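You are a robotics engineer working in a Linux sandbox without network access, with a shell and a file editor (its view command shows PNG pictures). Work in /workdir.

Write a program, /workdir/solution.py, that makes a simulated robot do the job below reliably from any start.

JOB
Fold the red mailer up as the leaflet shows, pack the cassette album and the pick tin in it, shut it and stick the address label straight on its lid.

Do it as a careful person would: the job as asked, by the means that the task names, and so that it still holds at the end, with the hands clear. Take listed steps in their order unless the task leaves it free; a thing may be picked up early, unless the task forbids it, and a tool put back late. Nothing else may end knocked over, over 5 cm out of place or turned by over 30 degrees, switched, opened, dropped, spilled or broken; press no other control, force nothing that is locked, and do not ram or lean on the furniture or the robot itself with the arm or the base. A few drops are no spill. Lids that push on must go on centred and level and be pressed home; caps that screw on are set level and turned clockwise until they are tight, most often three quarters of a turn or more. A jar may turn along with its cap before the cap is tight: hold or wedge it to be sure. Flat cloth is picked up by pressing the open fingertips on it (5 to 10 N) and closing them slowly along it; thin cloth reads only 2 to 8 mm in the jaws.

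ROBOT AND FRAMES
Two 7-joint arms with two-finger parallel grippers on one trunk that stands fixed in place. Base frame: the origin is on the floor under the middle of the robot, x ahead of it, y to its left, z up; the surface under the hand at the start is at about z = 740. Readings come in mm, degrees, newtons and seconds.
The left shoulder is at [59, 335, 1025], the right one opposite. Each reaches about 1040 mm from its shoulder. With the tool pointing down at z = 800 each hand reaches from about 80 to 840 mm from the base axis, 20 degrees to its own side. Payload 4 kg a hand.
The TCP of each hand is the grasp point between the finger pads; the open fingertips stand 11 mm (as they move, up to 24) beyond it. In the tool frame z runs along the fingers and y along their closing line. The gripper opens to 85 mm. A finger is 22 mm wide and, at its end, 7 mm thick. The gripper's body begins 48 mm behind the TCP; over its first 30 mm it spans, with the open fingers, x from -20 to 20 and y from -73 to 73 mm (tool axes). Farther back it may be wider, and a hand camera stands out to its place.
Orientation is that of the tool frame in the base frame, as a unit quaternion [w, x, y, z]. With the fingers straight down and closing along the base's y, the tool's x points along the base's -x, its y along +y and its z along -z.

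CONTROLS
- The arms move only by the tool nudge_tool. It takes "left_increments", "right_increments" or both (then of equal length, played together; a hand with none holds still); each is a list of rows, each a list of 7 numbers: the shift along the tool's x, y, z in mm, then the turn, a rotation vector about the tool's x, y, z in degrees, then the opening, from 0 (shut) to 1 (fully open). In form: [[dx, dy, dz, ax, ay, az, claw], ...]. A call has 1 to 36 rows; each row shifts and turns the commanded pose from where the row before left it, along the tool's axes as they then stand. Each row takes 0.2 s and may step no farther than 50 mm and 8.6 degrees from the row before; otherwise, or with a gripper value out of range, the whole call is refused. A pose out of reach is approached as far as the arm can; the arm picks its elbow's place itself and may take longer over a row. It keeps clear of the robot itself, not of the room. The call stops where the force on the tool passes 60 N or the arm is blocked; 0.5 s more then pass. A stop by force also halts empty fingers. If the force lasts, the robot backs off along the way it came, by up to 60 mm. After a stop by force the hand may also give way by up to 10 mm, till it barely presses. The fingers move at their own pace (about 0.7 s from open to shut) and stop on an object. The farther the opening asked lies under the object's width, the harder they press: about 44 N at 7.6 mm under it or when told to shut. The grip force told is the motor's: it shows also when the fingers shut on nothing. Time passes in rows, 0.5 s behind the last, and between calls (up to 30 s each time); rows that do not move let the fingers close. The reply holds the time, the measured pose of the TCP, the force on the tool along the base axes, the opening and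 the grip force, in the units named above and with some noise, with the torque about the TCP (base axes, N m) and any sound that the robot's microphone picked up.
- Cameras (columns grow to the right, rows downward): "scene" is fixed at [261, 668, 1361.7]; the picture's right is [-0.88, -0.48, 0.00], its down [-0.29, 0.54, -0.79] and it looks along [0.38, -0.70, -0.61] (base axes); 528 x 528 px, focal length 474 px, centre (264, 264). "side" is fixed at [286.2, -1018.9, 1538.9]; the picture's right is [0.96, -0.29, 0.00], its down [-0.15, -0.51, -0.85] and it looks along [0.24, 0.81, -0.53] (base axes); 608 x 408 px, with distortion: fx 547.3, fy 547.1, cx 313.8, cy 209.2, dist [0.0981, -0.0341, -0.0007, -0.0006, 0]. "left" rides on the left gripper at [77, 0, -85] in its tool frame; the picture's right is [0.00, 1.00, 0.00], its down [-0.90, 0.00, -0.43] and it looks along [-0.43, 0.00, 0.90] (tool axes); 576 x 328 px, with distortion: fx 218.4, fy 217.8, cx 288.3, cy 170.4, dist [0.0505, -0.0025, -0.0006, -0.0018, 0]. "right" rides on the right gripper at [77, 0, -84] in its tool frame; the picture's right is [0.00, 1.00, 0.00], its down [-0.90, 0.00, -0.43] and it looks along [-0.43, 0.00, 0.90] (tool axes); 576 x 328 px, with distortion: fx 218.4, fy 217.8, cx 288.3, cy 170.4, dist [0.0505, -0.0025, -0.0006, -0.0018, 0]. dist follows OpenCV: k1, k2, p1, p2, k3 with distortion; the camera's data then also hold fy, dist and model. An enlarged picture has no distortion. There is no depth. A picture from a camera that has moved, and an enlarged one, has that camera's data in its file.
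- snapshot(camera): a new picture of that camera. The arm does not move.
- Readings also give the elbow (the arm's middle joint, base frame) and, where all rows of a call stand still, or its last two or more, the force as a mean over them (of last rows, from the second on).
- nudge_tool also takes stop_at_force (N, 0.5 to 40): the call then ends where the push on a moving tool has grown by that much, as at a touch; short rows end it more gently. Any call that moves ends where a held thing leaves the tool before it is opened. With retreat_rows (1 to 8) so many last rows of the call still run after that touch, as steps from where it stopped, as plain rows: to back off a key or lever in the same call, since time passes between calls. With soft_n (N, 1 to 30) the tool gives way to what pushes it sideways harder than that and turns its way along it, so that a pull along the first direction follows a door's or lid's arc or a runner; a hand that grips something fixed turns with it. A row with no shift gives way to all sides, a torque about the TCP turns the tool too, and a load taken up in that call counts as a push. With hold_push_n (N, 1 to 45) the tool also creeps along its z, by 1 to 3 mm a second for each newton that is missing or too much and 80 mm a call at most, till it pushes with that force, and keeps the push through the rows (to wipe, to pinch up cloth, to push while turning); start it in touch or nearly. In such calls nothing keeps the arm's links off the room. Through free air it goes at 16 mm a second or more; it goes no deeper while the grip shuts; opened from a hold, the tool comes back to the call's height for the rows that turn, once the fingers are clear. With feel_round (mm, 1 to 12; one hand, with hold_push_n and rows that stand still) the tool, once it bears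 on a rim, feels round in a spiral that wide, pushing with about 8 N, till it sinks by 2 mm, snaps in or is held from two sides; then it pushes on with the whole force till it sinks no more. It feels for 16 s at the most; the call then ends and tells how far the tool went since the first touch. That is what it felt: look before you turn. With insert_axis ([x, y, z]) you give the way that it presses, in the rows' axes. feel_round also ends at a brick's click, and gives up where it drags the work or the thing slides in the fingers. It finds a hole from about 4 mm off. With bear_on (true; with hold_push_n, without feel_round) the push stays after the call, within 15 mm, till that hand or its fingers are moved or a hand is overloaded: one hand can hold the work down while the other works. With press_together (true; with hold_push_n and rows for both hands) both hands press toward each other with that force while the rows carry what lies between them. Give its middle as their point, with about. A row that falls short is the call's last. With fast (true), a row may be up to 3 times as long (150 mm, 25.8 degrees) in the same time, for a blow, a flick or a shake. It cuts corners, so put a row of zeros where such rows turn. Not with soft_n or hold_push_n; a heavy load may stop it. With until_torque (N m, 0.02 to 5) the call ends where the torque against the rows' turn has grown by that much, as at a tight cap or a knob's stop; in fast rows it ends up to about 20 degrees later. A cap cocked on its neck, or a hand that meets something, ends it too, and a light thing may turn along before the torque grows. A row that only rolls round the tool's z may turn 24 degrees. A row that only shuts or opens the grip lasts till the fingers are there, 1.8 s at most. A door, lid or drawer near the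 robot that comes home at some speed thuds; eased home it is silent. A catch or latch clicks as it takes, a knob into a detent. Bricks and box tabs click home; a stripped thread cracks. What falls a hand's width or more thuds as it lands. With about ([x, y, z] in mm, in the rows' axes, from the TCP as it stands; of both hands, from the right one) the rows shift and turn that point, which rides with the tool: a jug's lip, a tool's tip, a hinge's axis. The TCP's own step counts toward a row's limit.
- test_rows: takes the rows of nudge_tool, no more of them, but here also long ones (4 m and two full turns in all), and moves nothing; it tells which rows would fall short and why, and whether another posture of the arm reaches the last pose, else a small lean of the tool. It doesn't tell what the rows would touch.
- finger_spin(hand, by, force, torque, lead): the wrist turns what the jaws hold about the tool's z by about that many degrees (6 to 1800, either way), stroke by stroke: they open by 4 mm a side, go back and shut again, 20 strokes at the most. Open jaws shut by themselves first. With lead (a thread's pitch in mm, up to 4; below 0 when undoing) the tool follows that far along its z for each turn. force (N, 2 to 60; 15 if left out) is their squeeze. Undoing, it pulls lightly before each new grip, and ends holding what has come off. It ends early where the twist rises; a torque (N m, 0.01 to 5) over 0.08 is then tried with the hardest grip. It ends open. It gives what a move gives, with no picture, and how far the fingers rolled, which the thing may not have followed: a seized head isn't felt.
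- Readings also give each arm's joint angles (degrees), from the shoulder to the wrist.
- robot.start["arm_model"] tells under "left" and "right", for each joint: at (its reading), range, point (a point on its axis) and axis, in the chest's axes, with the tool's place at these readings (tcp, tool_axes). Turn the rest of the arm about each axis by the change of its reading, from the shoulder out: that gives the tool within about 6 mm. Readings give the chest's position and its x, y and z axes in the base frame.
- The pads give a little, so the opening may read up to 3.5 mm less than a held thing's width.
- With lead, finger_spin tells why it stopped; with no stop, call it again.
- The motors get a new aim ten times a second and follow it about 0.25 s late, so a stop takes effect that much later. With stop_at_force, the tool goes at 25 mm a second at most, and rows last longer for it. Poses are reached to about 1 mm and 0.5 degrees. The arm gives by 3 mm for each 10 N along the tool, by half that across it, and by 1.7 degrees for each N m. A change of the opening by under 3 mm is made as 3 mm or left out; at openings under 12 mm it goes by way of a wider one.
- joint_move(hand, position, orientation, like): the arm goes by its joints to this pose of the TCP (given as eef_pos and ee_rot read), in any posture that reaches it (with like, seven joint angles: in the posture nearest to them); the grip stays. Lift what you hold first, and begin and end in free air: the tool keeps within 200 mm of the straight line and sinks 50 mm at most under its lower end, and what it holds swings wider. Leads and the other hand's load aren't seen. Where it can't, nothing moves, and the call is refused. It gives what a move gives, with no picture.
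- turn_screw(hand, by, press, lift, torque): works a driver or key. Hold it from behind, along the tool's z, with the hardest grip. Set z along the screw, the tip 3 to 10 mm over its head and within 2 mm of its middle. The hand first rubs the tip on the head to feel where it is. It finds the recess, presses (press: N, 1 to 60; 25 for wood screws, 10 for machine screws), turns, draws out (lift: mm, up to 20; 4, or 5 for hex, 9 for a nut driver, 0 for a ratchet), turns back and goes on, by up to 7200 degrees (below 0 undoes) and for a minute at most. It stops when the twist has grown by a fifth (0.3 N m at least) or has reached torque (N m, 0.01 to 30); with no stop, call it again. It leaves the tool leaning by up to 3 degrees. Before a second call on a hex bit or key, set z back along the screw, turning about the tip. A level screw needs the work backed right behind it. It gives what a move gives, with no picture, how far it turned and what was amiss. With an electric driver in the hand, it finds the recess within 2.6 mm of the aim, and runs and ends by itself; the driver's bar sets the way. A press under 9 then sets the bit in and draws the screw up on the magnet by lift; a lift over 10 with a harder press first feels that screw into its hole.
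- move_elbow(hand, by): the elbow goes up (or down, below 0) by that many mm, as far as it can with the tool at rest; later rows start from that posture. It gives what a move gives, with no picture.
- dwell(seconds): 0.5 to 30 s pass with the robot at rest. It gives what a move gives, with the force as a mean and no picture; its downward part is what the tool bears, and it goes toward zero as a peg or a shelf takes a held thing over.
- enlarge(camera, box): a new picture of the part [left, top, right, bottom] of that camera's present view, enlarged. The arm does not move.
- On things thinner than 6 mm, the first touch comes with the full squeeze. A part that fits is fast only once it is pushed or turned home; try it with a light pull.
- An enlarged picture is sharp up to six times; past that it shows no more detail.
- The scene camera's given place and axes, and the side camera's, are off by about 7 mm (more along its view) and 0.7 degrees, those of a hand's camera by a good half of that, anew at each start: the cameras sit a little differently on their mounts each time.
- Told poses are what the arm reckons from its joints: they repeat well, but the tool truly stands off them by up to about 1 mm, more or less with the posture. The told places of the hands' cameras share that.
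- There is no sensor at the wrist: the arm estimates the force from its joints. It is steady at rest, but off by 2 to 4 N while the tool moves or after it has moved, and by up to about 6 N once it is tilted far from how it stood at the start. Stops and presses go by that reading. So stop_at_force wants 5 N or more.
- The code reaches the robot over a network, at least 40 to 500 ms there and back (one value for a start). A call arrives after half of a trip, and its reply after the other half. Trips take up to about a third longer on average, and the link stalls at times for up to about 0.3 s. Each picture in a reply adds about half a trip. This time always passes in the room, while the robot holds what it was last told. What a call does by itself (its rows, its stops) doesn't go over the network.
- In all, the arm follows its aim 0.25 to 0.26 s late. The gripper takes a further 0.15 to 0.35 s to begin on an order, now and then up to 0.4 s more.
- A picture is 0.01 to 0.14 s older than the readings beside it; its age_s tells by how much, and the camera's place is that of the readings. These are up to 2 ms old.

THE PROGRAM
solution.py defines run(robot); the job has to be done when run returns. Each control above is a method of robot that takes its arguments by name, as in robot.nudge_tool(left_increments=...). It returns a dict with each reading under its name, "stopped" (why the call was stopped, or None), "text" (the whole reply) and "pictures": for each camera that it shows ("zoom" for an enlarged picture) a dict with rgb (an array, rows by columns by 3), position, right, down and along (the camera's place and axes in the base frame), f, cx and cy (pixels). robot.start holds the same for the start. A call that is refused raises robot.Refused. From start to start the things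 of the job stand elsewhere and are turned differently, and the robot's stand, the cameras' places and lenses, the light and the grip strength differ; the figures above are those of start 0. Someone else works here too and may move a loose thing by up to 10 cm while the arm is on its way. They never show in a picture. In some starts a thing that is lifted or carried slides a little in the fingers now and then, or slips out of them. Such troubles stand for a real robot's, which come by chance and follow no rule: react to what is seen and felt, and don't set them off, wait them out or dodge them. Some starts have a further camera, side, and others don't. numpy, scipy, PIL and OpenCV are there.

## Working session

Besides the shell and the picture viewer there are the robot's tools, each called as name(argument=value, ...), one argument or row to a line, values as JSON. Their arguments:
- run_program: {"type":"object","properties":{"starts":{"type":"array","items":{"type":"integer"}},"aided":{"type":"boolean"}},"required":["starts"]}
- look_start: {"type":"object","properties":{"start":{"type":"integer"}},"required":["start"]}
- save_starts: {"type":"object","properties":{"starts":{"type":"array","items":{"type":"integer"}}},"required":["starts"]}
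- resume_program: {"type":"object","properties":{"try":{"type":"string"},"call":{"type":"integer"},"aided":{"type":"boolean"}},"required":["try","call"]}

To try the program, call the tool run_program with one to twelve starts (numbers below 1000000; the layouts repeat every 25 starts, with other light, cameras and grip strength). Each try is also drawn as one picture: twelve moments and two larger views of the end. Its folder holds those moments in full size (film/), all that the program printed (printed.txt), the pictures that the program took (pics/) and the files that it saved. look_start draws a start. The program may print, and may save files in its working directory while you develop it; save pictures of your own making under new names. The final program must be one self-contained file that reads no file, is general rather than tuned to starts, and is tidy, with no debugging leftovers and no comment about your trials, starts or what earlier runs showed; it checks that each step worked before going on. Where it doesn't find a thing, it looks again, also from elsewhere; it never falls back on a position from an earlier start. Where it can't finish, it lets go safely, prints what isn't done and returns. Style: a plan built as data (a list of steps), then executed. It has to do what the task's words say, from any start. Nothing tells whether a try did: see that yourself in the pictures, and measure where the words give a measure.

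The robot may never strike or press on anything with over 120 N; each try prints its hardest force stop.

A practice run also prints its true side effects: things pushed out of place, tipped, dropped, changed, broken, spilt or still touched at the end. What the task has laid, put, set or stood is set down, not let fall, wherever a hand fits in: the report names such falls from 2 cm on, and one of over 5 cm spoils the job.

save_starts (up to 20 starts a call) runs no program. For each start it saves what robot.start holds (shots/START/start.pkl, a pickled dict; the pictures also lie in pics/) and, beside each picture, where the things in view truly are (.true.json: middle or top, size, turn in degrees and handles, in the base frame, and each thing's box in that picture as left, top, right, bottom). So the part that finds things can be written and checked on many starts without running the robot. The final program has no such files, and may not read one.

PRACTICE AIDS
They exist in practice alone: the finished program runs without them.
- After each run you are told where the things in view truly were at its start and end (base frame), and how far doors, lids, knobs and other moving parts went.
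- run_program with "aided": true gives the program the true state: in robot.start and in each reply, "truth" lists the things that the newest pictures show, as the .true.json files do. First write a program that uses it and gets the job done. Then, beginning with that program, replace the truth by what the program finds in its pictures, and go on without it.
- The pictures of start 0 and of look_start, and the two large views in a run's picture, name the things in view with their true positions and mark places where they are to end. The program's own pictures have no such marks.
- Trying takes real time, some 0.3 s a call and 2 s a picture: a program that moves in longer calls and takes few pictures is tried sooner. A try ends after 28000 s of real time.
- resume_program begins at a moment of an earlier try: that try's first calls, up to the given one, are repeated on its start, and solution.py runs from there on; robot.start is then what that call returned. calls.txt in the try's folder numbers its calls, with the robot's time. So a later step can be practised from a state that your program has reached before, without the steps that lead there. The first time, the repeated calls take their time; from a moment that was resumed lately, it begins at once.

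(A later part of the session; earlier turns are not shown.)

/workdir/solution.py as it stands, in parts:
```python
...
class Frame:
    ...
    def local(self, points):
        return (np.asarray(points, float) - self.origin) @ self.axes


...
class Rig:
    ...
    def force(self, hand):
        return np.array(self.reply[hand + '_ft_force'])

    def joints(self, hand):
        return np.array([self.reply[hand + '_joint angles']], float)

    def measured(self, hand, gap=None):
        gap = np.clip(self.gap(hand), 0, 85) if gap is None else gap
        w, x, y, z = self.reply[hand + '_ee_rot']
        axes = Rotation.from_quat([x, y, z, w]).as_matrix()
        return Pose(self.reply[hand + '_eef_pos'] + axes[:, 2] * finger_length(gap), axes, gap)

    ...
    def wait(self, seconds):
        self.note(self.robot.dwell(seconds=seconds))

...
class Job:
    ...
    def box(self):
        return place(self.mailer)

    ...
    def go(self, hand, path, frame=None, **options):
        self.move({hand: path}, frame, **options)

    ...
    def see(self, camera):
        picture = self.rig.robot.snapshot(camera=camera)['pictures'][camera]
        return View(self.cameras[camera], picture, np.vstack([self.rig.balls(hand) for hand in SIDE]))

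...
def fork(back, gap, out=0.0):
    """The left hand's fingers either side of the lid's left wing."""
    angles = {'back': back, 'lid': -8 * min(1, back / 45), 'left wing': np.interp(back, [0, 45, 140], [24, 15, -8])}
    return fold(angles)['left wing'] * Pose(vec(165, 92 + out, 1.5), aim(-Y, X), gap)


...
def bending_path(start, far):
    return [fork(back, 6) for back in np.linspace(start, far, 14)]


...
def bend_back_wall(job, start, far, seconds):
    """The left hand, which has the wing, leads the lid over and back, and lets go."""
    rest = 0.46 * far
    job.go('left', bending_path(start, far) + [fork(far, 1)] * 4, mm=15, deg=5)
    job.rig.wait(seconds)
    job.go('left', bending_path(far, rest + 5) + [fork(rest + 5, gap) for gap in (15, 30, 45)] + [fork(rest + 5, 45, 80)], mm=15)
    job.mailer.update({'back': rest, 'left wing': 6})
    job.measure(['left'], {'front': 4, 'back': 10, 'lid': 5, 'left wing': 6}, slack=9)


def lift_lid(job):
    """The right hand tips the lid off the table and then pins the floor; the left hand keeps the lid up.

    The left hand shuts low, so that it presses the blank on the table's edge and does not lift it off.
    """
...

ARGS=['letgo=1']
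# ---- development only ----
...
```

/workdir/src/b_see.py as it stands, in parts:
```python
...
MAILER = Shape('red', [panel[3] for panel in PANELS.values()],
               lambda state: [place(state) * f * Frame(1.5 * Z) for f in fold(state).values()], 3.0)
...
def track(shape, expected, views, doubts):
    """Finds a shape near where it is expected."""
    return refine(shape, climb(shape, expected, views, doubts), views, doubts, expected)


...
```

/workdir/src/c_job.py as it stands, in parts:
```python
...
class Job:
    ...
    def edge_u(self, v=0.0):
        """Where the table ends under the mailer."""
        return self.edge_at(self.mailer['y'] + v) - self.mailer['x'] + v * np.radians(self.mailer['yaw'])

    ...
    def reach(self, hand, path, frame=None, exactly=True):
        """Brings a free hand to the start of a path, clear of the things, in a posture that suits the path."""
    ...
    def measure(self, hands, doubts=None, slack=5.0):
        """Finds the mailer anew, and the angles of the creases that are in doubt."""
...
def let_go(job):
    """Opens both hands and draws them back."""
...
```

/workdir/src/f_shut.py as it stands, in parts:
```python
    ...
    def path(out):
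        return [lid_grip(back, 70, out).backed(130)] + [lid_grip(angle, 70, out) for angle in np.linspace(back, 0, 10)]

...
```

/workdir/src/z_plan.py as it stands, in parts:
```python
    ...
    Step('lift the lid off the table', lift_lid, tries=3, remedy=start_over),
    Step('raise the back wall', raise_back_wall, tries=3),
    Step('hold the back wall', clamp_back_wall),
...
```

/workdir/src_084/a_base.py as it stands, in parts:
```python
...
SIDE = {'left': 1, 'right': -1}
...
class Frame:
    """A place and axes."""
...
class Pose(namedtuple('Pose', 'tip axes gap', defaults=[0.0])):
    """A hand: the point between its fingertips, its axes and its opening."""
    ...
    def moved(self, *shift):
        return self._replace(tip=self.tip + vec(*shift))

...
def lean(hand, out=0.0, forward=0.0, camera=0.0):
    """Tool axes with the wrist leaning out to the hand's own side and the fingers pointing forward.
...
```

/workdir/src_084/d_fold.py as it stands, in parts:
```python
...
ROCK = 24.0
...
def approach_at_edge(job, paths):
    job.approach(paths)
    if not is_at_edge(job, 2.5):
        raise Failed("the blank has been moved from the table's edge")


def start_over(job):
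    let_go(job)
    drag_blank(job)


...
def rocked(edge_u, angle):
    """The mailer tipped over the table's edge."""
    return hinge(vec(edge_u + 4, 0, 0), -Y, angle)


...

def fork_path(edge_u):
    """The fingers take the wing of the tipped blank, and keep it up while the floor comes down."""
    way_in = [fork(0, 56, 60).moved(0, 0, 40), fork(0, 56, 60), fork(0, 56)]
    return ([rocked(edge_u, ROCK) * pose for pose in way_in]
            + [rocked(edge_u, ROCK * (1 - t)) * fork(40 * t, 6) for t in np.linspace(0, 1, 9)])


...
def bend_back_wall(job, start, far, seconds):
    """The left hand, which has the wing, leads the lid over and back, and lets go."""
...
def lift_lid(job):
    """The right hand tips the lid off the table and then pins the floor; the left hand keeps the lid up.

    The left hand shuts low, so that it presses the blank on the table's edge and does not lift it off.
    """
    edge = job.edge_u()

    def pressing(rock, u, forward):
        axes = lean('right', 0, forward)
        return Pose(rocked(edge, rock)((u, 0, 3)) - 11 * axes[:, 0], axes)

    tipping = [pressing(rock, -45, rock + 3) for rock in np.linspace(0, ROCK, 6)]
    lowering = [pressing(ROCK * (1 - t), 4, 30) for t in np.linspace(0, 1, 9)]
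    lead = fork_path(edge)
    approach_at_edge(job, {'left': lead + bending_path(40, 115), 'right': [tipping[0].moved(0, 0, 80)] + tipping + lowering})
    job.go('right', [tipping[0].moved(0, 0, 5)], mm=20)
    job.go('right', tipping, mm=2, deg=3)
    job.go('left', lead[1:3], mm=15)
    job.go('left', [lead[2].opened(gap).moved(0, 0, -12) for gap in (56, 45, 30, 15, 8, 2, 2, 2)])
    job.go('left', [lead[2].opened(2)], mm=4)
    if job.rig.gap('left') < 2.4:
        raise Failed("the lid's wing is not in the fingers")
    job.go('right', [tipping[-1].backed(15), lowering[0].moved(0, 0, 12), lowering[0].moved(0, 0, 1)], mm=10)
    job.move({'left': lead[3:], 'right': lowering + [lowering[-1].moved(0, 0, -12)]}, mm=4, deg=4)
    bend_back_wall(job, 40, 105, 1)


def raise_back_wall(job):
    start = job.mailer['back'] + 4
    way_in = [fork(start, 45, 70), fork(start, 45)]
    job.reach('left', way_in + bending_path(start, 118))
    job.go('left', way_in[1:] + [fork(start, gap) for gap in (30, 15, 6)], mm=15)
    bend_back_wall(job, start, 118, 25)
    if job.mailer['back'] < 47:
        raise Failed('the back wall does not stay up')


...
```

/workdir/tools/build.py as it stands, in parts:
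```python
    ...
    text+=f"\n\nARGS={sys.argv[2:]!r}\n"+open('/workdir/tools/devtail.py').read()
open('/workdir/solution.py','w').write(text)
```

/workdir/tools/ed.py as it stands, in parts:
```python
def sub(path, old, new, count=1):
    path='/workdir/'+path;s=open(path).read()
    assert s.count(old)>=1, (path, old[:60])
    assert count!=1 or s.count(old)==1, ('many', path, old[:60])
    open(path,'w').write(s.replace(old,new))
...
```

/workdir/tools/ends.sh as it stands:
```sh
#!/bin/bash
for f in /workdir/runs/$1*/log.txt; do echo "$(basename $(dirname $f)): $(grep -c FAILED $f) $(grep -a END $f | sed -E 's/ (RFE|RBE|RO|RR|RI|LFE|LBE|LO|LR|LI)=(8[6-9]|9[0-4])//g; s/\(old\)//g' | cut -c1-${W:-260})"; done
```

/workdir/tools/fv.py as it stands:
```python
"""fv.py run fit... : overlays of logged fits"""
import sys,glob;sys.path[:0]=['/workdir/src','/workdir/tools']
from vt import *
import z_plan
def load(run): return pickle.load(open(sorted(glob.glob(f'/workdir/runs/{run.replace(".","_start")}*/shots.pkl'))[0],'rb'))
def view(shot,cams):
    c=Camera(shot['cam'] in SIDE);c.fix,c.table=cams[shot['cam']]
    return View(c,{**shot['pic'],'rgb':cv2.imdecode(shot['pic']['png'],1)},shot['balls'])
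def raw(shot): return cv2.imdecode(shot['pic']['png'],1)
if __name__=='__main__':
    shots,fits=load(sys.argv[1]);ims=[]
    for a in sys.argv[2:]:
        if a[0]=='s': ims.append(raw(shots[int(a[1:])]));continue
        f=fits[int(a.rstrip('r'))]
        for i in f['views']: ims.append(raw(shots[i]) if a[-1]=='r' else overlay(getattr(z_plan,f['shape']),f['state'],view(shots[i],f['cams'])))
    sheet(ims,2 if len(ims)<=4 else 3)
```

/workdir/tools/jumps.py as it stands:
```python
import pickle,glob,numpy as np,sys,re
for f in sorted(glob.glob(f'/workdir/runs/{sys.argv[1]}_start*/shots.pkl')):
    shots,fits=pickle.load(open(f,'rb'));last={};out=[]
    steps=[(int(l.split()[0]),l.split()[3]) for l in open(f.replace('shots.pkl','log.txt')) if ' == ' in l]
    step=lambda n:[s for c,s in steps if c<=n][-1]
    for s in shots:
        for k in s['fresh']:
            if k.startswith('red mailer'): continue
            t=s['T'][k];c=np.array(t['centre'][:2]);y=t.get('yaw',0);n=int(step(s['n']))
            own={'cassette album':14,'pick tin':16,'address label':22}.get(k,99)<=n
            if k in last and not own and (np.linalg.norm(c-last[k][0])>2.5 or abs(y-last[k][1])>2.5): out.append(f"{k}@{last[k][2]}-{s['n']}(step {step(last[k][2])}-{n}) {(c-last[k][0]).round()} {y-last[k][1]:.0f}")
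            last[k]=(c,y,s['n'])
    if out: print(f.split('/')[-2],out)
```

```bash
cd /workdir; tools/ends.sh 087 | cut -c1-200; python3 tools/jumps.py 087; grep -E "FAILED|left the tool|UNSETTLED" runs/087_start*/log.txt | cut -c1-200; echo; awk '$1>=84' runs/087_start30/log.txt | cut -c1-300
```

```text
087_start26: 0 457 1089s END all done T(561,-5,2) LW=103 RW=103 cassette[555, -7, 751] y3 t90 tin[559, -18, 770] y3 t0 label[566, -5, 792] y2 t2
087_start28: 0 445 1173s END all done T(607,-25,1) RW=103 cassette[598, -27, 751] y2 t90 tin[603, -36, 770] y2 t0 label[613, -26, 792] y1 t2
087_start30: 1 147 387s END failed at 3 lift the lid off the table: the mailer is not seen as it should be T(539,-126,2) LFE=-12 LW=10 RFE=-12 cassette[853, 138, 774] y39 t0 tin[598, 176, 750] y-6 t0 
087_start31: 0 456 1017s END all done T(605,-81,1) FW=87 BW=84 L=98 TF=80 RW=103 cassette[596, -84, 751] y1 t90 tin[600, -93, 770] y1 t0 label[611, -81, 792] y1 t2
087_start36: 0 476 1149s END all done T(556,-11,5) LW=103 RW=103 cassette[543, -13, 751] y5 t90 tin[553, -24, 770] y6 t0 label[561, -11, 792] y3 t2
087_start48: 0 454 1150s END all done T(603,-24,2) RW=103 cassette[597, -26, 751] y2 t90 tin[601, -36, 770] y2 t0 label[609, -25, 792] y2 t2
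087_start49: 0 450 1007s END all done T(560,-14,2) LW=103 RW=103 cassette[551, -18, 751] y3 t90 tin[556, -28, 770] y3 t0 label[567, -15, 792] y2 t2
087_start52: 0 472 1080s END all done T(556,-13,4) LW=103 RW=103 cassette[543, -15, 751] y4 t90 tin[549, -27, 770] y4 t0 label[562, -13, 792] y3 t2
087_start60: 0 471 1158s END all done T(558,2,4) LW=103 RW=103 cassette[549, -1, 751] y5 t90 tin[554, -10, 770] y5 t0 label[564, 2, 792] y4 t2
087_start65: 0 449 1280s END all done T(632,-21,2) FW=86 RW=103 cassette[626, -24, 751] y3 t90 tin[630, -33, 770] y3 t0 label[638, -23, 792] y1 t2
087_start67: 0 475 1162s END all done T(630,-15,1) LW=103 RW=103 cassette[620, -17, 751] y2 t90 tin[626, -25, 770] y1 t0 label[636, -16, 792] y0 t2
087_start71: 0 450 1163s END all done T(631,-16,2) LW=103 RW=103 cassette[623, -19, 751] y3 t90 tin[629, -28, 770] y3 t0 label[637, -18, 792] y2 t2
runs/087_start26/log.txt:243 601s UNSETTLED left lay_cassette:1473/<lambda>:1975
runs/087_start30/log.txt:31 91s UNSETTLED left survey:1006/<lambda>:1975
runs/087_start30/log.txt:33 93s UNSETTLED left survey:1006/<lambda>:1975
runs/087_start30/log.txt:116 300s FAILED stopped in row 3 (right hand): the force on the tool passed its limit at 60 N (the readings are from after the stop); the commanded pose is now the measured on
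runs/087_start30/log.txt:135 354s UNSETTLED right start_over:1094/<lambda>:1975
runs/087_start31/log.txt:280 629s UNSETTLED left pack:1533/<lambda>:1975
runs/087_start36/log.txt:293 712s pack:1533/carry:855 l[-15,154,31] F[-1,1,-1] e0 g45.2 T(556,-11,2) FW=87 BW=84 L=-38 LFE=89 LBE=89 LW=7 LO=89 LR=88 LI=91 RR=87 RI=92 cassette[553, -11, 751] y0 t90 t
runs/087_start48/log.txt:234 622s UNSETTLED right move_inward:1416/<lambda>:1975
runs/087_start52/log.txt:297 686s pack:1533/carry:855 l[-11,200,32] F[0,0,0] e0 g45.1 T(557,-12,1) FW=85 BW=84 L=-39 LFE=89 LBE=89 LW=6 LO=89 LR=88 LI=91 RI=91 cassette[555, -13, 751] y1 t90 tin[543, 
runs/087_start65/log.txt:41 120s UNSETTLED right survey:1006/<lambda>:1975
runs/087_start65/log.txt:43 123s UNSETTLED right survey:1006/<lambda>:1975
runs/087_start65/log.txt:372 1066s UNSETTLED right peel_label:1732/<lambda>:1975
runs/087_start65/log.txt:374 1069s UNSETTLED right peel_label:1732/<lambda>:1975
runs/087_start67/log.txt:29 68s UNSETTLED left survey:1006/<lambda>:1975
runs/087_start67/log.txt:31 71s UNSETTLED left survey:1006/<lambda>:1975
runs/087_start67/log.txt:249 639s UNSETTLED left lay_cassette:1473/<lambda>:1975
runs/087_start67/log.txt:251 642s UNSETTLED left lay_cassette:1473/<lambda>:1975

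85 194s   FIT8 raise_front_wall:1109 MAILER x=539.3(-2.7) y=-129.5(+0.5) yaw=0.1(+0.1) m=0.96 n=478 0.1s
86 196s raise_front_wall:1110 l[14,19,19] F[0,0,0] e1 g0.0 T(542,-130,0)   
87 199s raise_front_wall:1111 l[15,19,4] F[-2,4,18] e11 g0.0 T(542,-130,0)   
88 200s raise_front_wall:1112 r[-126,-18,-21] F[1,-2,2] e2 g0.0 T(542,-130,0)   
89 207s raise_front_wall:1113 r[-25,-18,23] F[-8,-2,11] e8 g0.0 T(546,-131,1) FW=142 LFE=-13 RFE=-13  
91 235s raise_front_wall:1115 r[-111,-40,91] F[1,-1,-1] e1 g0.0 T(547,-131,1) FW=87 LFE=-12 RFE=-12  
92 237s raise_front_wall:1116 l[14,22,19] F[0,0,-2] e1 g0.0 T(544,-130,1) FW=87 LFE=-12 RFE=-12  
93 238s raise_front_wall:1117 l[15,77,89] F[0,-1,1] e0 g0.0 T(544,-130,1) FW=87 LFE=-12 RFE=-12  
97 245s swing right [-69, 60, -115, 106, -130, -64, -40] 
99 247s   FIT9 raise_front_wall:1119 MAILER x=542.7(-1.3) y=-129.0(+1.0) yaw=1.1(+0.1) FW=87.3(+0.5) LFE=-11.3(+0.3) RFE=-11.0(+0.6) m=0.99 n=689 0.1s
100 249s == 3 lift the lid off the table
102 265s swing left [-26, 26, 4, 111, 116, -87, -104] 
106 270s   FIT10 lift_lid:1181 MAILER x=541.8(-2.2) y=-129.4(+0.6) yaw=1.2(+0.2) m=0.90 n=442 0.1s
107 272s lift_lid:1182 r[-34,0,8] F[-1,1,1] e0 g0.0 T(544,-130,1) FW=87 LFE=-12 RFE=-12  
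108 276s lift_lid:1183 r[-33,0,-6] F[0,-1,2] e1 g0.0 T(541,-129,1 z5 t24) FW=86 LFE=-12 RFE=-12  
109 278s lift_lid:1184 l[147,91,78] F[1,1,1] e1 g56.4 T(541,-129,1 z6 t24) FW=86 LFE=-12 RFE=-12  
110 281s lift_lid:1185 l[147,89,67] F[0,-2,2] e1 g3.2 T(539,-129,0 z4 t20) FW=86 L=5 LFE=-12 LW=23 RFE=-12  
111 282s lift_lid:1186 l[147,91,78] F[0,0,0] e1 g2.8 T(542,-126,0 z6 t25) FW=86 LFE=-12 LW=24 RFE=-12  
112 285s lift_lid:1189 r[11,0,15] F[-1,-1,3] e1 g0.0 T(542,-127,0 z7 t23) FW=86 LFE=-12 LW=23 RFE=-12  
113 288s lift_lid:1190 l[141,92,69] F[2,1,-1] e1 g6.4 r[13,0,10] F[-8,-5,28] e14 g0.0 T(543,-127,0 z3 t10) FW=86 BW=16 L=7 LFE=-12 LW=19 RFE=-12  
114 296s lift_lid:1191/bend_back_wall:1160 l[37,95,110] F[6,4,1] e4 g3.2 T(544,-127,0 z2 t5) FW=86 BW=98 L=-5 LW=3 RFE=-12  
116 300s lift_lid:1191/bend_back_wall:1162 l[36,93,112] F[2,0,3] e0 g10.8 T(543,-127,1 z1 t3) FW=86 BW=91 L=4 LFE=-12 LW=12 RFE=-12 stopped in row 3 (right hand): the force on the tool passed its limit at 60 N (the readings are from after the stop); the commanded pose is now the measured one ['stops
116 300s FAILED stopped in row 3 (right hand): the force on the tool passed its limit at 60 N (the readings are from after the stop); the commanded pose is now the measured one ['lift_lid:1191', 'bend_back_wall:1162', 'go:847', 'move:841']
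117 302s start_over:1093/let_go:984 l[36,93,111] F[2,0,1] e1 g23.2 T(539,-127,1 z1 t2) FW=86 BW=87 L=3 LFE=-12 LW=10 RFE=-12  ['stops so far: 1, the hardest at 60 N']
118 308s start_over:1093/feel:851 l[34,183,172] F[0,1,0] e0 g22.8 T(539,-127,2) FW=86 BW=49 LFE=-12 RFE=-12  ['stops so far: 1, the hardest at 60 N']
119 310s start_over:1093/let_go:984 r[14,0,8] F[1,-1,4] e1 g12.0 T(539,-126,2) FW=86 BW=49 LFE=-12 RFE=-12  ['stops so far: 1, the hardest at 60 N']
120 317s start_over:1093/feel:851 r[-31,1,145] F[1,0,-1] e1 g12.0 T(539,-126,2) FW=86 BW=49 LFE=-12 LW=10 RFE=-12  ['stops so far: 1, the hardest at 60 N']
124 324s   FIT11 start_over:1094 MAILER x=538.8(-0.2) y=-126.1(-0.1) yaw=1.7(-0.3) m=0.56 n=675 0.1s
124 324s   FIT12 start_over:1094 MAILER x=538.8(-0.2) y=-126.1(-0.1) yaw=1.7(-0.3) m=0.56 n=677 0.1s
129 333s   FIT13 start_over:1094 MAILER x=538.0(-1.0) y=-126.1(-0.1) yaw=1.7(-0.3) m=0.53 n=643 0.1s
129 333s   FIT14 start_over:1094 MAILER x=538.0(-1.0) y=-126.1(-0.1) yaw=1.7(-0.3) m=0.53 n=643 0.1s
131 346s swing left [-59, 64, -122, 113, 77, 77, 119] 
135 354s UNSETTLED right start_over:1094/<lambda>:1975
137 355s   FIT15 start_over:1094 MAILER x=539.0(+0.0) y=-126.2(-0.2) yaw=1.8(-0.2) m=0.57 n=687 0.1s
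137 355s   FIT16 start_over:1094 MAILER x=539.0(+0.0) y=-126.2(-0.2) yaw=1.8(-0.2) m=0.57 n=687 0.1s
141 368s swing right [-68, 27, -67, 103, -20, 58, -129] 
143 370s   FIT17 start_over:1094 MAILER x=539.1(+0.1) y=-126.9(-0.9) yaw=1.8(-0.2) m=0.42 n=671 0.1s
143 370s   FIT18 start_over:1094 MAILER x=539.0(+0.0) y=-127.0(-1.0) yaw=1.7(-0.3) m=0.41 n=671 0.1s
144 372s let_go:984 l[-6,143,202] F[1,0,1] e0 g85.2 T(539,-126,2) LFE=-12 LW=10 RFE=-12  ['stops so far: 1, the hardest at 60 N']
145 379s let_go:985/feel:851 l[-22,202,329] F[0,0,-1] e1 g85.2 T(539,-126,2) FW=86 BW=49 LW=10 RFE=-12  ['stops so far: 1, the hardest at 60 N']
146 381s let_go:984 r[-11,-142,202] F[0,-2,2] e0 g85.2 T(539,-126,2) FW=86 BW=49 LW=10 RFE=-12  ['stops so far: 1, the hardest at 60 N']
147 387s let_go:985/feel:851 r[-30,-199,329] F[1,-1,0] e1 g85.2 T(539,-126,2) LFE=-12 LW=10 RFE=-12  ['stops so far: 1, the hardest at 60 N']
147 387s END failed at 3 lift the lid off the table: the mailer is not seen as it should be T(539,-126,2) LFE=-12 LW=10 RFE=-12 cassette[853, 138, 774] y39 t0 tin[598, 176, 750] y-6 t0 label[745, -375, 816] y-19 t0
```

```bash
cd /workdir; grep -E "lift_lid:1190" runs/087_start*/log.txt | cut -c10-190; echo; grep -E "lift_lid:1191/bend_back_wall:1160" runs/087_start*/log.txt | cut -c10-190; echo; grep -E "lift_lid|swing" runs/082_start5/log.txt | awk '$1>90 && $1<135' | cut -c1-190; sed -n 113,118p runs/087_start30/calls.txt; ls runs/087_start30/film
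```

```text
start26/log.txt:112 250s lift_lid:1190 l[140,92,70] F[2,-2,-3] e1 g6.4 r[13,0,10] F[-8,-6,24] e13 g0.0 T(495,4,1 z2 t7) FW=87 BW=22 L=7 LFE=-13 LW=17 RFE=-13  
start28/log.txt:106 272s lift_lid:1190 l[141,92,70] F[-1,0,-3] e1 g6.4 r[13,0,10] F[-11,-9,24] e14 g0.0 T(540,31,0 z2 t11) FW=87 BW=14 L=7 LFE=-13 LW=18 RFE=-13  
start30/log.txt:113 288s lift_lid:1190 l[141,92,69] F[2,1,-1] e1 g6.4 r[13,0,10] F[-8,-5,28] e14 g0.0 T(543,-127,0 z3 t10) FW=86 BW=16 L=7 LFE=-12 LW=19 RFE=-12  
start31/log.txt:97 186s lift_lid:1190 l[141,92,69] F[0,1,-2] e1 g6.8 r[14,1,11] F[-7,-4,26] e14 g0.0 T(542,-28,1 z3 t9) FW=87 BW=17 L=8 LFE=-13 LW=16 RFE=-13  
start36/log.txt:103 231s lift_lid:1190 l[141,92,70] F[2,-3,0] e1 g6.8 r[13,0,11] F[-7,-7,27] e14 g0.0 T(492,2,0 z3 t11) FW=87 BW=15 L=7 LFE=-13 LW=17 RFE=-13  
start48/log.txt:107 256s lift_lid:1190 l[141,92,70] F[3,1,-4] e1 g6.8 r[13,1,10] F[-8,-5,24] e14 g0.0 T(546,4,0 z3 t8) FW=86 BW=20 L=7 LFE=-11 LW=17 RFE=-11  
start49/log.txt:106 205s lift_lid:1190 l[141,92,70] F[-3,0,-1] e1 g6.8 r[13,0,10] F[-8,-4,23] e13 g0.0 T(493,4,1 z3 t11) FW=87 BW=16 L=7 LFE=-13 LW=16 RFE=-13  
start52/log.txt:107 235s lift_lid:1190 l[141,91,70] F[1,-1,-1] e1 g6.3 r[13,0,10] F[-10,-6,24] e14 g0.0 T(494,-6,0 z3 t9) FW=87 BW=19 L=7 LFE=-13 LW=16 RFE=-13  
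start60/log.txt:107 260s lift_lid:1190 l[141,92,70] F[2,-2,-4] e1 g6.8 r[13,0,10] F[-7,-5,27] e13 g0.0 T(495,4,1 z2 t7) FW=86 BW=23 L=7 LFE=-15 LW=18 RFE=-15  
start65/log.txt:97 275s lift_lid:1190 l[141,92,70] F[-3,1,-2] e1 g6.8 r[14,0,8] F[-4,-3,21] e11 g0.0 T(552,2,0) FW=86 BW=32 L=7 LFE=-11 LW=20 RFE=-11  
start67/log.txt:116 288s lift_lid:1190 l[140,92,69] F[3,3,1] e1 g6.4 r[13,0,10] F[-7,-6,26] e13 g0.0 T(496,2,0 z3 t7) FW=87 BW=22 L=7 LFE=-13 LW=18 RFE=-13  
start71/log.txt:103 238s lift_lid:1190 l[141,91,70] F[-2,0,0] e0 g6.8 r[13,0,10] F[-8,-5,23] e14 g0.0 T(542,3,1 z2 t8) FW=87 BW=19 L=7 LFE=-13 LW=18 RFE=-13  

start26/log.txt:113 258s lift_lid:1191/bend_back_wall:1160 l[35,93,110] F[7,-2,2] e2 g3.2 T(496,4,1) FW=87 BW=103 L=-4 RFE=-13  
start28/log.txt:107 279s lift_lid:1191/bend_back_wall:1160 l[35,95,111] F[4,4,-3] e3 g3.1 T(540,32,0 z1 t5) FW=87 BW=97 L=-4 LW=3 RFE=-13  
start30/log.txt:114 296s lift_lid:1191/bend_back_wall:1160 l[37,95,110] F[6,4,1] e4 g3.2 T(544,-127,0 z2 t5) FW=86 BW=98 L=-5 LW=3 RFE=-12  
start31/log.txt:98 194s lift_lid:1191/bend_back_wall:1160 l[35,93,111] F[5,1,1] e2 g3.1 T(543,-28,1) FW=87 BW=102 L=-3 RFE=-13  
start36/log.txt:104 238s lift_lid:1191/bend_back_wall:1160 l[36,94,110] F[7,1,0] e3 g3.6 T(492,2,0 z1 t4) FW=87 BW=97 LW=3 RFE=-13  
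start48/log.txt:108 264s lift_lid:1191/bend_back_wall:1160 l[35,93,110] F[8,1,-2] e2 g3.2 T(546,4,0) FW=86 BW=104 L=-5 RFE=-11  
start49/log.txt:107 213s lift_lid:1191/bend_back_wall:1160 l[35,93,110] F[0,1,0] e2 g3.2 T(493,4,1) FW=87 BW=103 L=-4 RFE=-13  
start52/log.txt:108 242s lift_lid:1191/bend_back_wall:1160 l[36,92,111] F[6,-1,2] e2 g3.1 T(495,-6,1) FW=87 BW=104 L=-5 RFE=-13  
start60/log.txt:108 272s lift_lid:1191/bend_back_wall:1160 l[35,94,111] F[6,-2,0] e2 g3.4 T(495,5,1) FW=86 BW=103 L=-3 RFE=-15  
start65/log.txt:98 284s lift_lid:1191/bend_back_wall:1160 l[36,93,111] F[3,2,0] e3 g3.2 T(552,2,0) FW=86 BW=105 L=-6 LFE=-11 LW=3 RFE=-11  
start67/log.txt:117 296s lift_lid:1191/bend_back_wall:1160 l[35,92,111] F[8,2,2] e2 g3.2 T(496,2,0) FW=87 BW=105 L=-6 RFE=-13  
start71/log.txt:104 245s lift_lid:1191/bend_back_wall:1160 l[35,93,111] F[4,4,5] e2 g3.6 T(542,4,1) FW=87 BW=101 RFE=-13  

101 276s swing right [-69, 60, -114, 106, -131, -64, -40] 
106 296s swing left [-26, 27, 3, 111, 117, -86, -104] 
110 302s   FIT10 lift_lid:1172 MAILER x=542.1(-1.9) y=-129.1(-0.1) yaw=1.1(+0.1) m=0.81 n=453 0.1s
111 304s lift_lid:1173 r[-34,0,8] F[-1,-2,2] e0 g0.0 T(544,-129,1) FW=87 LFE=-13 RFE=-13  
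112 308s lift_lid:1174 r[-33,0,-6] F[1,0,1] e1 g0.0 T(540,-129,1 z5 t25) FW=87 LFE=-13 RFE=-13  
113 310s lift_lid:1175 l[147,91,78] F[0,3,1] e0 g56.9 T(540,-129,1 z5 t25) FW=87 LFE=-13 RFE=-13  
114 313s lift_lid:1176 l[146,90,67] F[-1,0,3] e1 g3.1 T(540,-129,1 z5 t21) FW=87 BW=-3 L=4 LFE=-13 LW=23 RFE=-13  
115 315s lift_lid:1177 l[147,91,78] F[-1,2,2] e0 g3.1 T(543,-126,1 z7 t25) FW=87 LFE=-13 LW=24 RFE=-13  
116 318s lift_lid:1180 r[11,0,16] F[-1,-2,2] e1 g0.0 T(543,-126,1 z7 t23) FW=87 LFE=-13 LW=23 RFE=-13  
117 321s lift_lid:1181 l[141,92,70] F[-2,4,-1] e1 g6.5 r[13,0,10] F[-9,-6,27] e13 g0.0 T(544,-126,0 z2 t7) FW=87 BW=21 L=7 LFE=-13 LW=18 RFE=-13  
118 329s lift_lid:1182/bend_back_wall:1151 l[36,93,111] F[4,4,1] e3 g3.1 T(545,-126,0) FW=87 BW=103 L=-4 RFE=-13  
120 338s lift_lid:1182/bend_back_wall:1153 l[111,170,100] F[-1,2,2] e1 g45.1 T(545,-125,0) FW=87 BW=51 LFE=-13 LW=10 RFE=-13  
124 347s   FIT11 lift_lid:1182 MAILER x=544.6(-0.4) y=-125.0(-0.0) yaw=0.5(+0.5) FW=86.7(-0.0) BW=51.6(+0.7) L=0.7(+0.3) LW=9.6(-0.6) m=0.92 n=519 0.3s
113 288.4 s nudge_tool
114 295.8 s nudge_tool
115 297.6 s dwell
116 299.7 s nudge_tool
117 301.6 s nudge_tool
118 308.4 s nudge_tool
00_0s.png
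01_17s.png
02_42s.png
03_68s.png
04_98s.png
05_127s.png
06_156s.png
07_185s.png
08_232s.png
09_281s.png
10_336s.png
11_388s.png
```

```bash
cd /workdir; grep -E "^116 " runs/087_start30/log.txt | head -1 | cut -c100-500; cp solution.py /tmp/sol_dev.py; python3 - <<'E'
t=open('/workdir/solution.py').read()
t=t.replace("""    job.go('left', bending_path(start, far) + [fork(far, 1)] * 4, mm=15, deg=5)
    job.rig.wait(seconds)
""","""    job.go('left', bending_path(start, far) + [fork(far, 1)] * 4, mm=15, deg=5)
    print('far',job.rig.force('right'),job.box.local(job.rig.measured('right').tip))
    job.rig.wait(seconds)
    print('wait',job.rig.force('right'),job.box.local(job.rig.measured('right').tip))
    for c in ('scene','side','left','right'): job.see(c)
    print(job.rig.joints('left'),job.rig.joints('right'))
    for p in bending_path(far, rest + 5)[:7]:
        job.go('left',[p],mm=15)
        print('row',job.rig.force('right'),job.box.local(job.rig.measured('right').tip),job.rig.force('left'))
    raise Exception('end')
""")
t=t.replace("ARGS=['letgo=1']","ARGS=['from=087.30','to=3']")
open('/workdir/solution.py','w').write(t)
E
grep -n "^ARGS" solution.py
```

```text
 BW=91 L=4 LFE=-12 LW=12 RFE=-12 stopped in row 3 (right hand): the force on the tool passed its limit at 60 N (the readings are from after the stop); the commanded pose is now the measured one ['stops so far: 1, the hardest at 60 N', 'stopped in row 3 (right hand): the force on the tool passed its limit at 60 N (the readings are from after the stop); the commanded pose is now the measured one']
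1921:ARGS=['from=087.30','to=3']
```

resume_program(
  try="087_start30",
  call=100,
  aided=true,
)

```text
start 30: the program ran to its end; ended at 370 s after 46 calls; force stops 1, the hardest at 60 N; side effects: none; picture: runs/088_start30/film.png
truly, at the start (base frame, mm): red mailer middle [637.0, -168.0, 741.0], turned -76.0 degrees; cassette album middle [853.0, 138.0, 774.0], turned -51.0 degrees; red mailer inside top [641.0, -167.0, 743.0], turned -76.0 degrees; pick tin middle [598.0, 176.0, 750.0], turned -96.0 degrees; address label middle [745.0, -375.0, 816.0], turned -109.0 degrees; red mailer front wall middle [560.0, -187.0, 741.0], turned to 0.0 degrees (shut 90.0, open 0.0); red mailer right front ear middle [587.0, -292.0, 741.0], turned to -0.0 degrees (shut 90.0, open 0.0); red mailer right outer wall middle [665.0, -279.0, 741.0], turned to -0.0 degrees (shut 90.0, open 0.0); red mailer left front ear middle [535.0, -82.0, 741.0], turned to -0.0 degrees (shut 90.0, open 0.0); red mailer right wall top middle [672.0, -307.0, 741.0], turned to 0.0 degrees (shut 90.0, open 0.0); red mailer right inner wall middle [678.0, -334.0, 741.0], turned to 0.0 degrees (shut 90.0, open 0.0); red mailer left inner wall middle [596.0, -2.0, 741.0], turned to 0.0 degrees (shut 90.0, open 0.0); red mailer left outer wall middle [610.0, -58.0, 741.0], turned to -0.0 degrees (shut 90.0, open 0.0); red mailer right back ear middle [739.0, -255.0, 741.0], turned to 0.0 degrees (shut 90.0, open 0.0); red mailer back wall middle [715.0, -149.0, 741.0], turned to -0.0 degrees (shut 90.0, open 0.0); red mailer left wall top middle [603.0, -30.0, 741.0], turned to 0.0 degrees (shut 90.0, open 0.0)
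truly, at the end (base frame, mm): red mailer middle [537.0, -125.0, 741.0], turned -89.0 degrees; cassette album middle [853.0, 138.0, 774.0], turned -51.0 degrees; red mailer inside top [541.0, -125.0, 743.0], turned -89.0 degrees; pick tin middle [598.0, 176.0, 750.0], turned -96.0 degrees; address label middle [745.0, -375.0, 816.0], turned -109.0 degrees; red mailer left lid wing middle [652.0, -28.0, 825.0], turned to 9.8 degrees (shut 90.0, open 0.0); red mailer right lid wing middle [658.0, -218.0, 823.0], turned to 0.0 degrees (shut 90.0, open 0.0); red mailer left front ear middle [474.0, -18.0, 765.0], turned to -10.7 degrees (shut 90.0, open 0.0); red mailer right front ear middle [479.0, -234.0, 765.0], turned to -10.7 degrees (shut 90.0, open 0.0); red mailer left back ear middle [604.0, -16.0, 760.0], turned to 0.0 degrees (shut 90.0, open 0.0); red mailer left wall top middle [534.0, 18.0, 742.0], turned to 0.1 degrees (shut 90.0, open 0.0); red mailer right wall top middle [539.0, -268.0, 742.0], turned to 0.1 degrees (shut 90.0, open 0.0); red mailer right inner wall middle [540.0, -296.0, 742.0], turned to -0.0 degrees (shut 90.0, open 0.0); red mailer left inner wall middle [533.0, 46.0, 742.0], turned to -0.0 degrees (shut 90.0, open 0.0); red mailer right back ear middle [608.0, -232.0, 760.0], turned to 0.0 degrees (shut 90.0, open 0.0); red mailer left outer wall middle [534.0, -11.0, 742.0], turned to 0.3 degrees (shut 90.0, open 0.0)
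truly, parts that move: red mailer front wall turns from 90 (shut) to 0 (open) degrees: 0 at the start, 0 to 144.9 on the way, 85.8 at the end; red mailer right front ear turns from 90 (shut) to 0 (open) degrees: -0 at the start, -24.4 to -0 on the way, -10.7 at the end; red mailer right outer wall turns from 90 (shut) to 0 (open) degrees: -0 at the start, -0 to 1.1 on the way, 0.6 at the end; red mailer left front ear turns from 90 (shut) to 0 (open) degrees: -0 at the start, -24.4 to -0 on the way, -10.7 at the end; red mailer right wall top turns from 90 (shut) to 0 (open) degrees: 0 at the start, 0 to 0.1 on the way, 0.1 at the end; red mailer right inner wall turns from 90 (shut) to 0 (open) degrees: 0 at the start, 0 to 0 on the way, -0 at the end; red mailer left inner wall turns from 90 (shut) to 0 (open) degrees: 0 at the start, 0 to 0 on the way, -0 at the end; red mailer left outer wall turns from 90 (shut) to 0 (open) degrees: -0 at the start, -0 to 0.4 on the way, 0.3 at the end
far [-5.  -3.6 26. ] [14.2  0.1  9.5]
wait [-5.  -3.6 25.8] [14.2  0.1  9.5]
[[ -5.5  74.5 -14.5  87.8  93.5 -76.3 -10.7]] [[  -3.3   57.9  -52.7  118.1  -70.4  -55.  -119.9]]
failed at 3 lift the lid off the table: the mailer is not seen as it should be 370s real 135s
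```

```bash
cd /workdir; awk '$1>=113 && $1<=124' runs/088_start30/log.txt | cut -c1-250; python3 tools/fv.py 088.30 s2 s3 s4 s5
```

```text
113 285s lift_lid:1197 r[12,1,16] F[1,2,2] e1 g0.0 T(544,-126,0 z8 t23) FW=86 LFE=-11 LW=23 RFE=-11  
114 288s lift_lid:1198 l[141,92,69] F[1,1,-2] e1 g6.4 r[14,0,11] F[-6,-4,28] e14 g0.0 T(546,-126,0 z3 t10) FW=86 BW=16 L=7 LFE=-11 LW=19 RFE=-11  
115 295s lift_lid:1199/bend_back_wall:1160 l[37,94,110] F[7,2,0] e4 g3.2 T(546,-126,0 z2 t6) FW=86 BW=99 L=-7 LW=3 RFE=-11  
121 301s lift_lid:1199/bend_back_wall:1167 l[36,93,112] F[2,0,2] e0 g7.2 T(545,-126,1 z1 t2) FW=86 BW=95 L=4 LFE=-11 LW=9 RFE=-11 stopped in row 1 (right hand): the force on the tool passed its limit at 60 N (the readings are from after the stop); th
121 301s FAILED stopped in row 1 (right hand): the force on the tool passed its limit at 60 N (the readings are from after the stop); the commanded pose is now the measured one ['lift_lid:1199', 'bend_back_wall:1167', 'go:847', 'move:841']
122 302s start_over:1093/let_go:984 l[35,93,110] F[1,0,2] e2 g19.2 T(536,-126,1) FW=86 BW=89 L=3 LW=10 RFE=-11  ['stops so far: 1, the hardest at 60 N']
123 309s start_over:1093/feel:851 l[34,182,170] F[1,1,0] e2 g18.8 T(537,-126,1) FW=86 BW=51 LFE=-11 RFE=-11  ['stops so far: 1, the hardest at 60 N']
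124 311s start_over:1093/let_go:984 r[14,0,8] F[0,0,4] e1 g12.0 T(537,-125,1) FW=86 BW=51 LFE=-11 RFE=-11  ['stops so far: 1, the hardest at 60 N']
```

View /workdir/view/sheet.png

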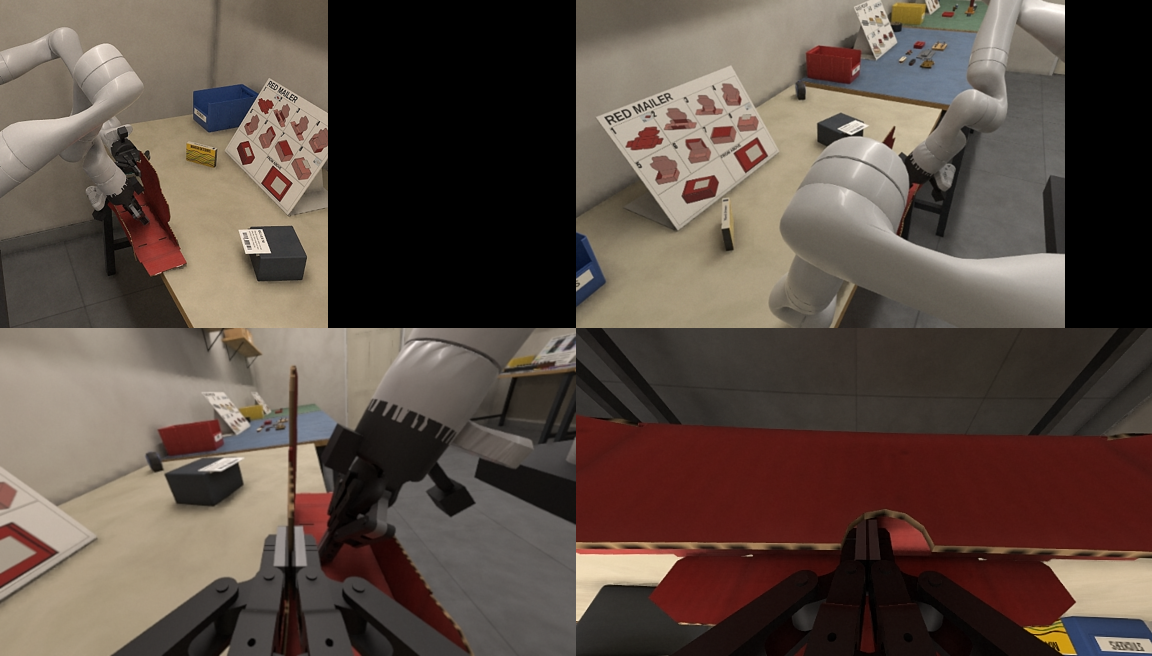

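```bash
cd /workdir; for r in runs/08[247]_start*; do echo -n "${r#runs/} "; grep -E "bend_back_wall:11(51|60)" $r/log.txt | sed -E 's/.*T\(([0-9]+),[-0-9]+,[-0-9]+ ?(z[0-9]+ t[0-9]+)?\).*BW=([0-9]+).*/x\1 \2 BW\3 |/' | tr '\n' ' '; echo; done | column -c 200
```

```text
bash: column: command not found
```

```bash
cd /workdir; for r in runs/08[247]_start*; do echo -n "${r#runs/08?_start} "; grep -E "bend_back_wall:11(51|60) " $r/log.txt | sed -E 's/.*T\(([0-9]+),[-0-9]+,[-0-9]+ ?(z[0-9]+ t[0-9]+)?\).*BW=([0-9]+).*/x\1 \2 BW\3 |/' | tr '\n' ' '; echo; done | paste - - 
```

```text
0 x496 z2 t7 BW98 | x496  BW113 | 	1 x494  BW101 | x494  BW111 | 
11 x494  BW102 | x495  BW112 | 	12 x495  BW103 | x495  BW113 | 
13 x497 z2 t6 BW98 | x497  BW114 | 	14 x498  BW102 | x499  BW113 | 
16 x544  BW97 | x544  BW109 | 	20 x497  BW105 | x497  BW113 | 
23 x549  BW104 | x549  BW113 | 	3 x543 z1 t2 BW100 | x543  BW109 | 
5 x545  BW103 | x545  BW113 | 	6 x549  BW104 | x549  BW113 | 
27 	29 
32 	33 
34 	35 
40 	42 
43 	44 
46 	47 
26 x496  BW103 | x496  BW112 | 	28 x540 z1 t5 BW97 | x540  BW111 | 
30 x544 z2 t5 BW98 | 	31 x543  BW102 | x543  BW108 | 
36 x492 z1 t4 BW97 | x492  BW111 | 	48 x546  BW104 | x547  BW110 | 
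49 x493  BW103 | x493  BW112 | 	52 x495  BW104 | x495  BW110 | 
60 x495  BW103 | x496  BW113 | 	65 x552  BW105 | x553  BW114 | 
67 x496  BW105 | x497  BW112 | 	71 x542  BW101 | x543  BW111 | 
```

```bash
cd /workdir; python3 - <<'E'
import sys;sys.path.insert(0,'tools')
from ed import *
f='src/d_fold.py'
sub(f,'''def start_over(job):
    let_go(job)
''','''def start_over(job):
    let_go(job)
    job.measure(SIDE, {'front': 25, 'back': 25}, slack=10)
''')
sub(f,'''def fork_path(edge_u):
    """The fingers take the wing of the tipped blank, and keep it up while the floor comes down."""
    way_in = [fork(0, 56, 60).moved(0, 0, 40), fork(0, 56, 60), fork(0, 56)]
    return ([rocked(edge_u, ROCK) * pose for pose in way_in]
            + [rocked(edge_u, ROCK * (1 - t)) * fork(40 * t, 6) for t in np.linspace(0, 1, 9)])
''','''def fork_path(edge_u, back=0.0):
    """The fingers take the wing of the tipped blank, and keep it up while the floor comes down."""
    way_in = [fork(back, 56, 60).moved(0, 0, 40), fork(back, 56, 60), fork(back, 56)]
    return ([rocked(edge_u, ROCK) * pose for pose in way_in]
            + [rocked(edge_u, ROCK * (1 - t)) * fork(back + (40 - back) * t, 6) for t in np.linspace(0, 1, 9)])


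def pinning(job, rock, u, forward):
    """The right hand's fingers, pointing forward by an angle, on the floor of the tipped blank."""
    axes = lean('right', 0, forward)
    return Pose(rocked(job.edge_u(), rock)((u, 0, 3)) - 11 * axes[:, 0], axes)
''')
sub(f,'''    edge = job.edge_u()

    def pressing(rock, u, forward):
        axes = lean('right', 0, forward)
        return Pose(rocked(edge, rock)((u, 0, 3)) - 11 * axes[:, 0], axes)

    tipping = [pressing(rock, -45, rock + 3) for rock in np.linspace(0, ROCK, 6)]
    lowering = [pressing(ROCK * (1 - t), 4, 30) for t in np.linspace(0, 1, 9)]
    lead = fork_path(edge)
''','''    tipping = [pinning(job, rock, -45, rock + 3) for rock in np.linspace(0, ROCK, 6)]
    lowering = [pinning(job, rock, 17, 30) for rock in np.linspace(ROCK, 0, 9)]
    lead = fork_path(job.edge_u(), job.mailer['back'])
''')
sub(f,'''    bend_back_wall(job, 40, 105, 1)


def raise_back_wall(job):
    start = job.mailer['back'] + 4
    way_in = [fork(start, 45, 70), fork(start, 45)]
    job.reach('left', way_in + bending_path(start, 118))
''','''    bend_back_wall(job, 40, 105, 1)
    job.go('right', [job.rig.told['right'].moved(0, 0, 22)], Frame(), mm=5)


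def raise_back_wall(job):
    """The right hand pins the floor farther forward, so that the lid can be led far over."""
    start = job.mailer['back'] + 4
    pin, way_in = pinning(job, 0, 4, 30), [fork(start, 45, 70), fork(start, 45)]
    approach_at_edge(job, {'right': [pin.moved(0, 0, 70), pin], 'left': way_in + bending_path(start, 118)})
    job.go('right', [pin.moved(0, 0, 8)], mm=20)
    job.go('right', [pin.moved(0, 0, -12)], mm=4)
''')
sub(f,"pins the floor farther forward, so that","pins the floor nearer to its front, so that")
sub('src/z_plan.py',"raise_back_wall, tries=3)","raise_back_wall, tries=3, remedy=start_over)")
E
cat > /tmp/t6.py <<'E'
import sys,glob;sys.path[:0]=['/workdir/src','/workdir/tools']
from fv import *
from z_plan import *
shots,fits=load('087.30')
for i in (11,13,15,17):
    f=fits[i];vs=[view(shots[k],f['cams']) for k in f['views']]
    for front in (87,0):
        g=track(MAILER,{**f['expected'],'front':front},vs,{'x':10,'y':10,'yaw':5,'front':25,'back':25})
        print(i,{k:round(g.state[k],1) for k in ('x','y','yaw','front','back')},round(g.match,2))
E
python3 /tmp/t6.py; python3 tools/build.py dev from=087.30,087.28,087.36,082.0 to=5; grep -n "== 3" runs/087_start{30,28,36}/log.txt runs/082_start0/log.txt
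```

```text
11 {'x': np.float64(538.9), 'y': np.float64(-126.2), 'yaw': np.float64(1.7), 'front': np.float64(85.0), 'back': np.float64(49.7)} 0.97
11 {'x': np.float64(538.9), 'y': np.float64(-126.2), 'yaw': np.float64(1.7), 'front': np.float64(84.6), 'back': np.float64(49.7)} 0.97
13 {'x': np.float64(539.1), 'y': np.float64(-126.1), 'yaw': np.float64(1.7), 'front': np.float64(85.5), 'back': np.float64(50.2)} 0.93
13 {'x': np.float64(539.2), 'y': np.float64(-126.1), 'yaw': np.float64(1.7), 'front': np.float64(-71.3), 'back': np.float64(50.2)} 0.8
15 {'x': np.float64(539.0), 'y': np.float64(-126.2), 'yaw': np.float64(1.8), 'front': np.float64(86.6), 'back': np.float64(49.8)} 0.97
15 {'x': np.float64(539.8), 'y': np.float64(-125.8), 'yaw': np.float64(1.5), 'front': np.float64(54.0), 'back': np.float64(49.6)} 0.85
17 {'x': np.float64(539.2), 'y': np.float64(-127.1), 'yaw': np.float64(1.7), 'front': np.float64(85.7), 'back': np.float64(49.7)} 0.83
17 {'x': np.float64(539.2), 'y': np.float64(-127.1), 'yaw': np.float64(1.7), 'front': np.float64(85.6), 'back': np.float64(49.7)} 0.83
runs/087_start30/log.txt:42:100 249s == 3 lift the lid off the table
runs/087_start28/log.txt:38:93 230s == 3 lift the lid off the table
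runs/087_start36/log.txt:37:90 194s == 3 lift the lid off the table
runs/082_start0/log.txt:36:89 198s == 3 lift the lid off the table
```

resume_program(
  try="087_start30",
  call=100,
  aided=true,
)

```text
start 30: the program ran to its end; ended at 400 s after 48 calls; force stops 0; side effects: order box back is still touched; order box left back ear is still touched; picture: runs/089_start30/film.png
truly, at the start (base frame, mm): red mailer middle [637.0, -168.0, 741.0], turned -76.0 degrees; cassette album middle [853.0, 138.0, 774.0], turned -51.0 degrees; red mailer inside top [641.0, -167.0, 743.0], turned -76.0 degrees; pick tin middle [598.0, 176.0, 750.0], turned -96.0 degrees; address label middle [745.0, -375.0, 816.0], turned -109.0 degrees; red mailer front wall middle [560.0, -187.0, 741.0], turned to 0.0 degrees (shut 90.0, open 0.0); red mailer right front ear middle [587.0, -292.0, 741.0], turned to -0.0 degrees (shut 90.0, open 0.0); red mailer right outer wall middle [665.0, -279.0, 741.0], turned to -0.0 degrees (shut 90.0, open 0.0); red mailer left front ear middle [535.0, -82.0, 741.0], turned to -0.0 degrees (shut 90.0, open 0.0); red mailer right wall top middle [672.0, -307.0, 741.0], turned to 0.0 degrees (shut 90.0, open 0.0); red mailer right inner wall middle [678.0, -334.0, 741.0], turned to 0.0 degrees (shut 90.0, open 0.0); red mailer left inner wall middle [596.0, -2.0, 741.0], turned to 0.0 degrees (shut 90.0, open 0.0); red mailer left outer wall middle [610.0, -58.0, 741.0], turned to -0.0 degrees (shut 90.0, open 0.0); red mailer right back ear middle [739.0, -255.0, 741.0], turned to 0.0 degrees (shut 90.0, open 0.0); red mailer back wall middle [715.0, -149.0, 741.0], turned to -0.0 degrees (shut 90.0, open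 0.0); red mailer left wall top middle [603.0, -30.0, 741.0], turned to 0.0 degrees (shut 90.0, open 0.0)
truly, at the end (base frame, mm): red mailer middle [547.0, -127.0, 742.0], turned -88.0 degrees; cassette album middle [853.0, 138.0, 774.0], turned -51.0 degrees; red mailer inside top [551.0, -127.0, 744.0], turned -88.0 degrees; pick tin middle [598.0, 176.0, 750.0], turned -96.0 degrees; address label middle [745.0, -375.0, 816.0], turned -109.0 degrees; red mailer left back ear middle [600.0, -17.0, 765.0], turned to 0.3 degrees (shut 90.0, open 0.0); red mailer left outer wall middle [543.0, -13.0, 742.0], turned to 0.6 degrees (shut 90.0, open 0.0); red mailer left lid wing middle [605.0, -29.0, 846.0], turned to 8.0 degrees (shut 90.0, open 0.0); red mailer left wall top middle [543.0, 16.0, 742.0], turned to 0.1 degrees (shut 90.0, open 0.0); red mailer back wall middle [603.0, -125.0, 768.0], turned to 84.6 degrees (shut 90.0, open 0.0); red mailer left inner wall middle [542.0, 44.0, 742.0], turned to -0.0 degrees (shut 90.0, open 0.0); red mailer left front ear middle [483.0, -21.0, 765.0], turned to -10.7 degrees (shut 90.0, open 0.0); red mailer right lid wing middle [613.0, -220.0, 847.0], turned to 0.0 degrees (shut 90.0, open 0.0); red mailer lid middle [610.0, -124.0, 845.0], turned to 0.4 degrees (shut 90.0, open 0.0); red mailer front wall middle [491.0, -128.0, 767.0], turned to 85.5 degrees (shut 90.0, open 0.0); red mailer tuck flap middle [617.0, -124.0, 919.0], turned to -0.0 degrees (shut 90.0, open 0.0)
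truly, parts that move: red mailer front wall turns from 90 (shut) to 0 (open) degrees: 0 at the start, 0 to 86.5 on the way, 85.5 at the end; red mailer right front ear turns from 90 (shut) to 0 (open) degrees: -0 at the start, -10.7 to -0 on the way, -10.7 at the end; red mailer right outer wall turns from 90 (shut) to 0 (open) degrees: -0 at the start, -0 to 1.2 on the way, 0.8 at the end; red mailer left front ear turns from 90 (shut) to 0 (open) degrees: -0 at the start, -10.7 to -0 on the way, -10.7 at the end; red mailer right wall top turns from 90 (shut) to 0 (open) degrees: 0 at the start, 0 to 0.1 on the way, 0.1 at the end; red mailer right inner wall turns from 90 (shut) to 0 (open) degrees: 0 at the start, 0 to 0 on the way, -0 at the end; red mailer left inner wall turns from 90 (shut) to 0 (open) degrees: 0 at the start, 0 to 0 on the way, -0 at the end; red mailer left outer wall turns from 90 (shut) to 0 (open) degrees: -0 at the start, -0 to 0.6 on the way, 0.6 at the end
all done 400s real 226s
```

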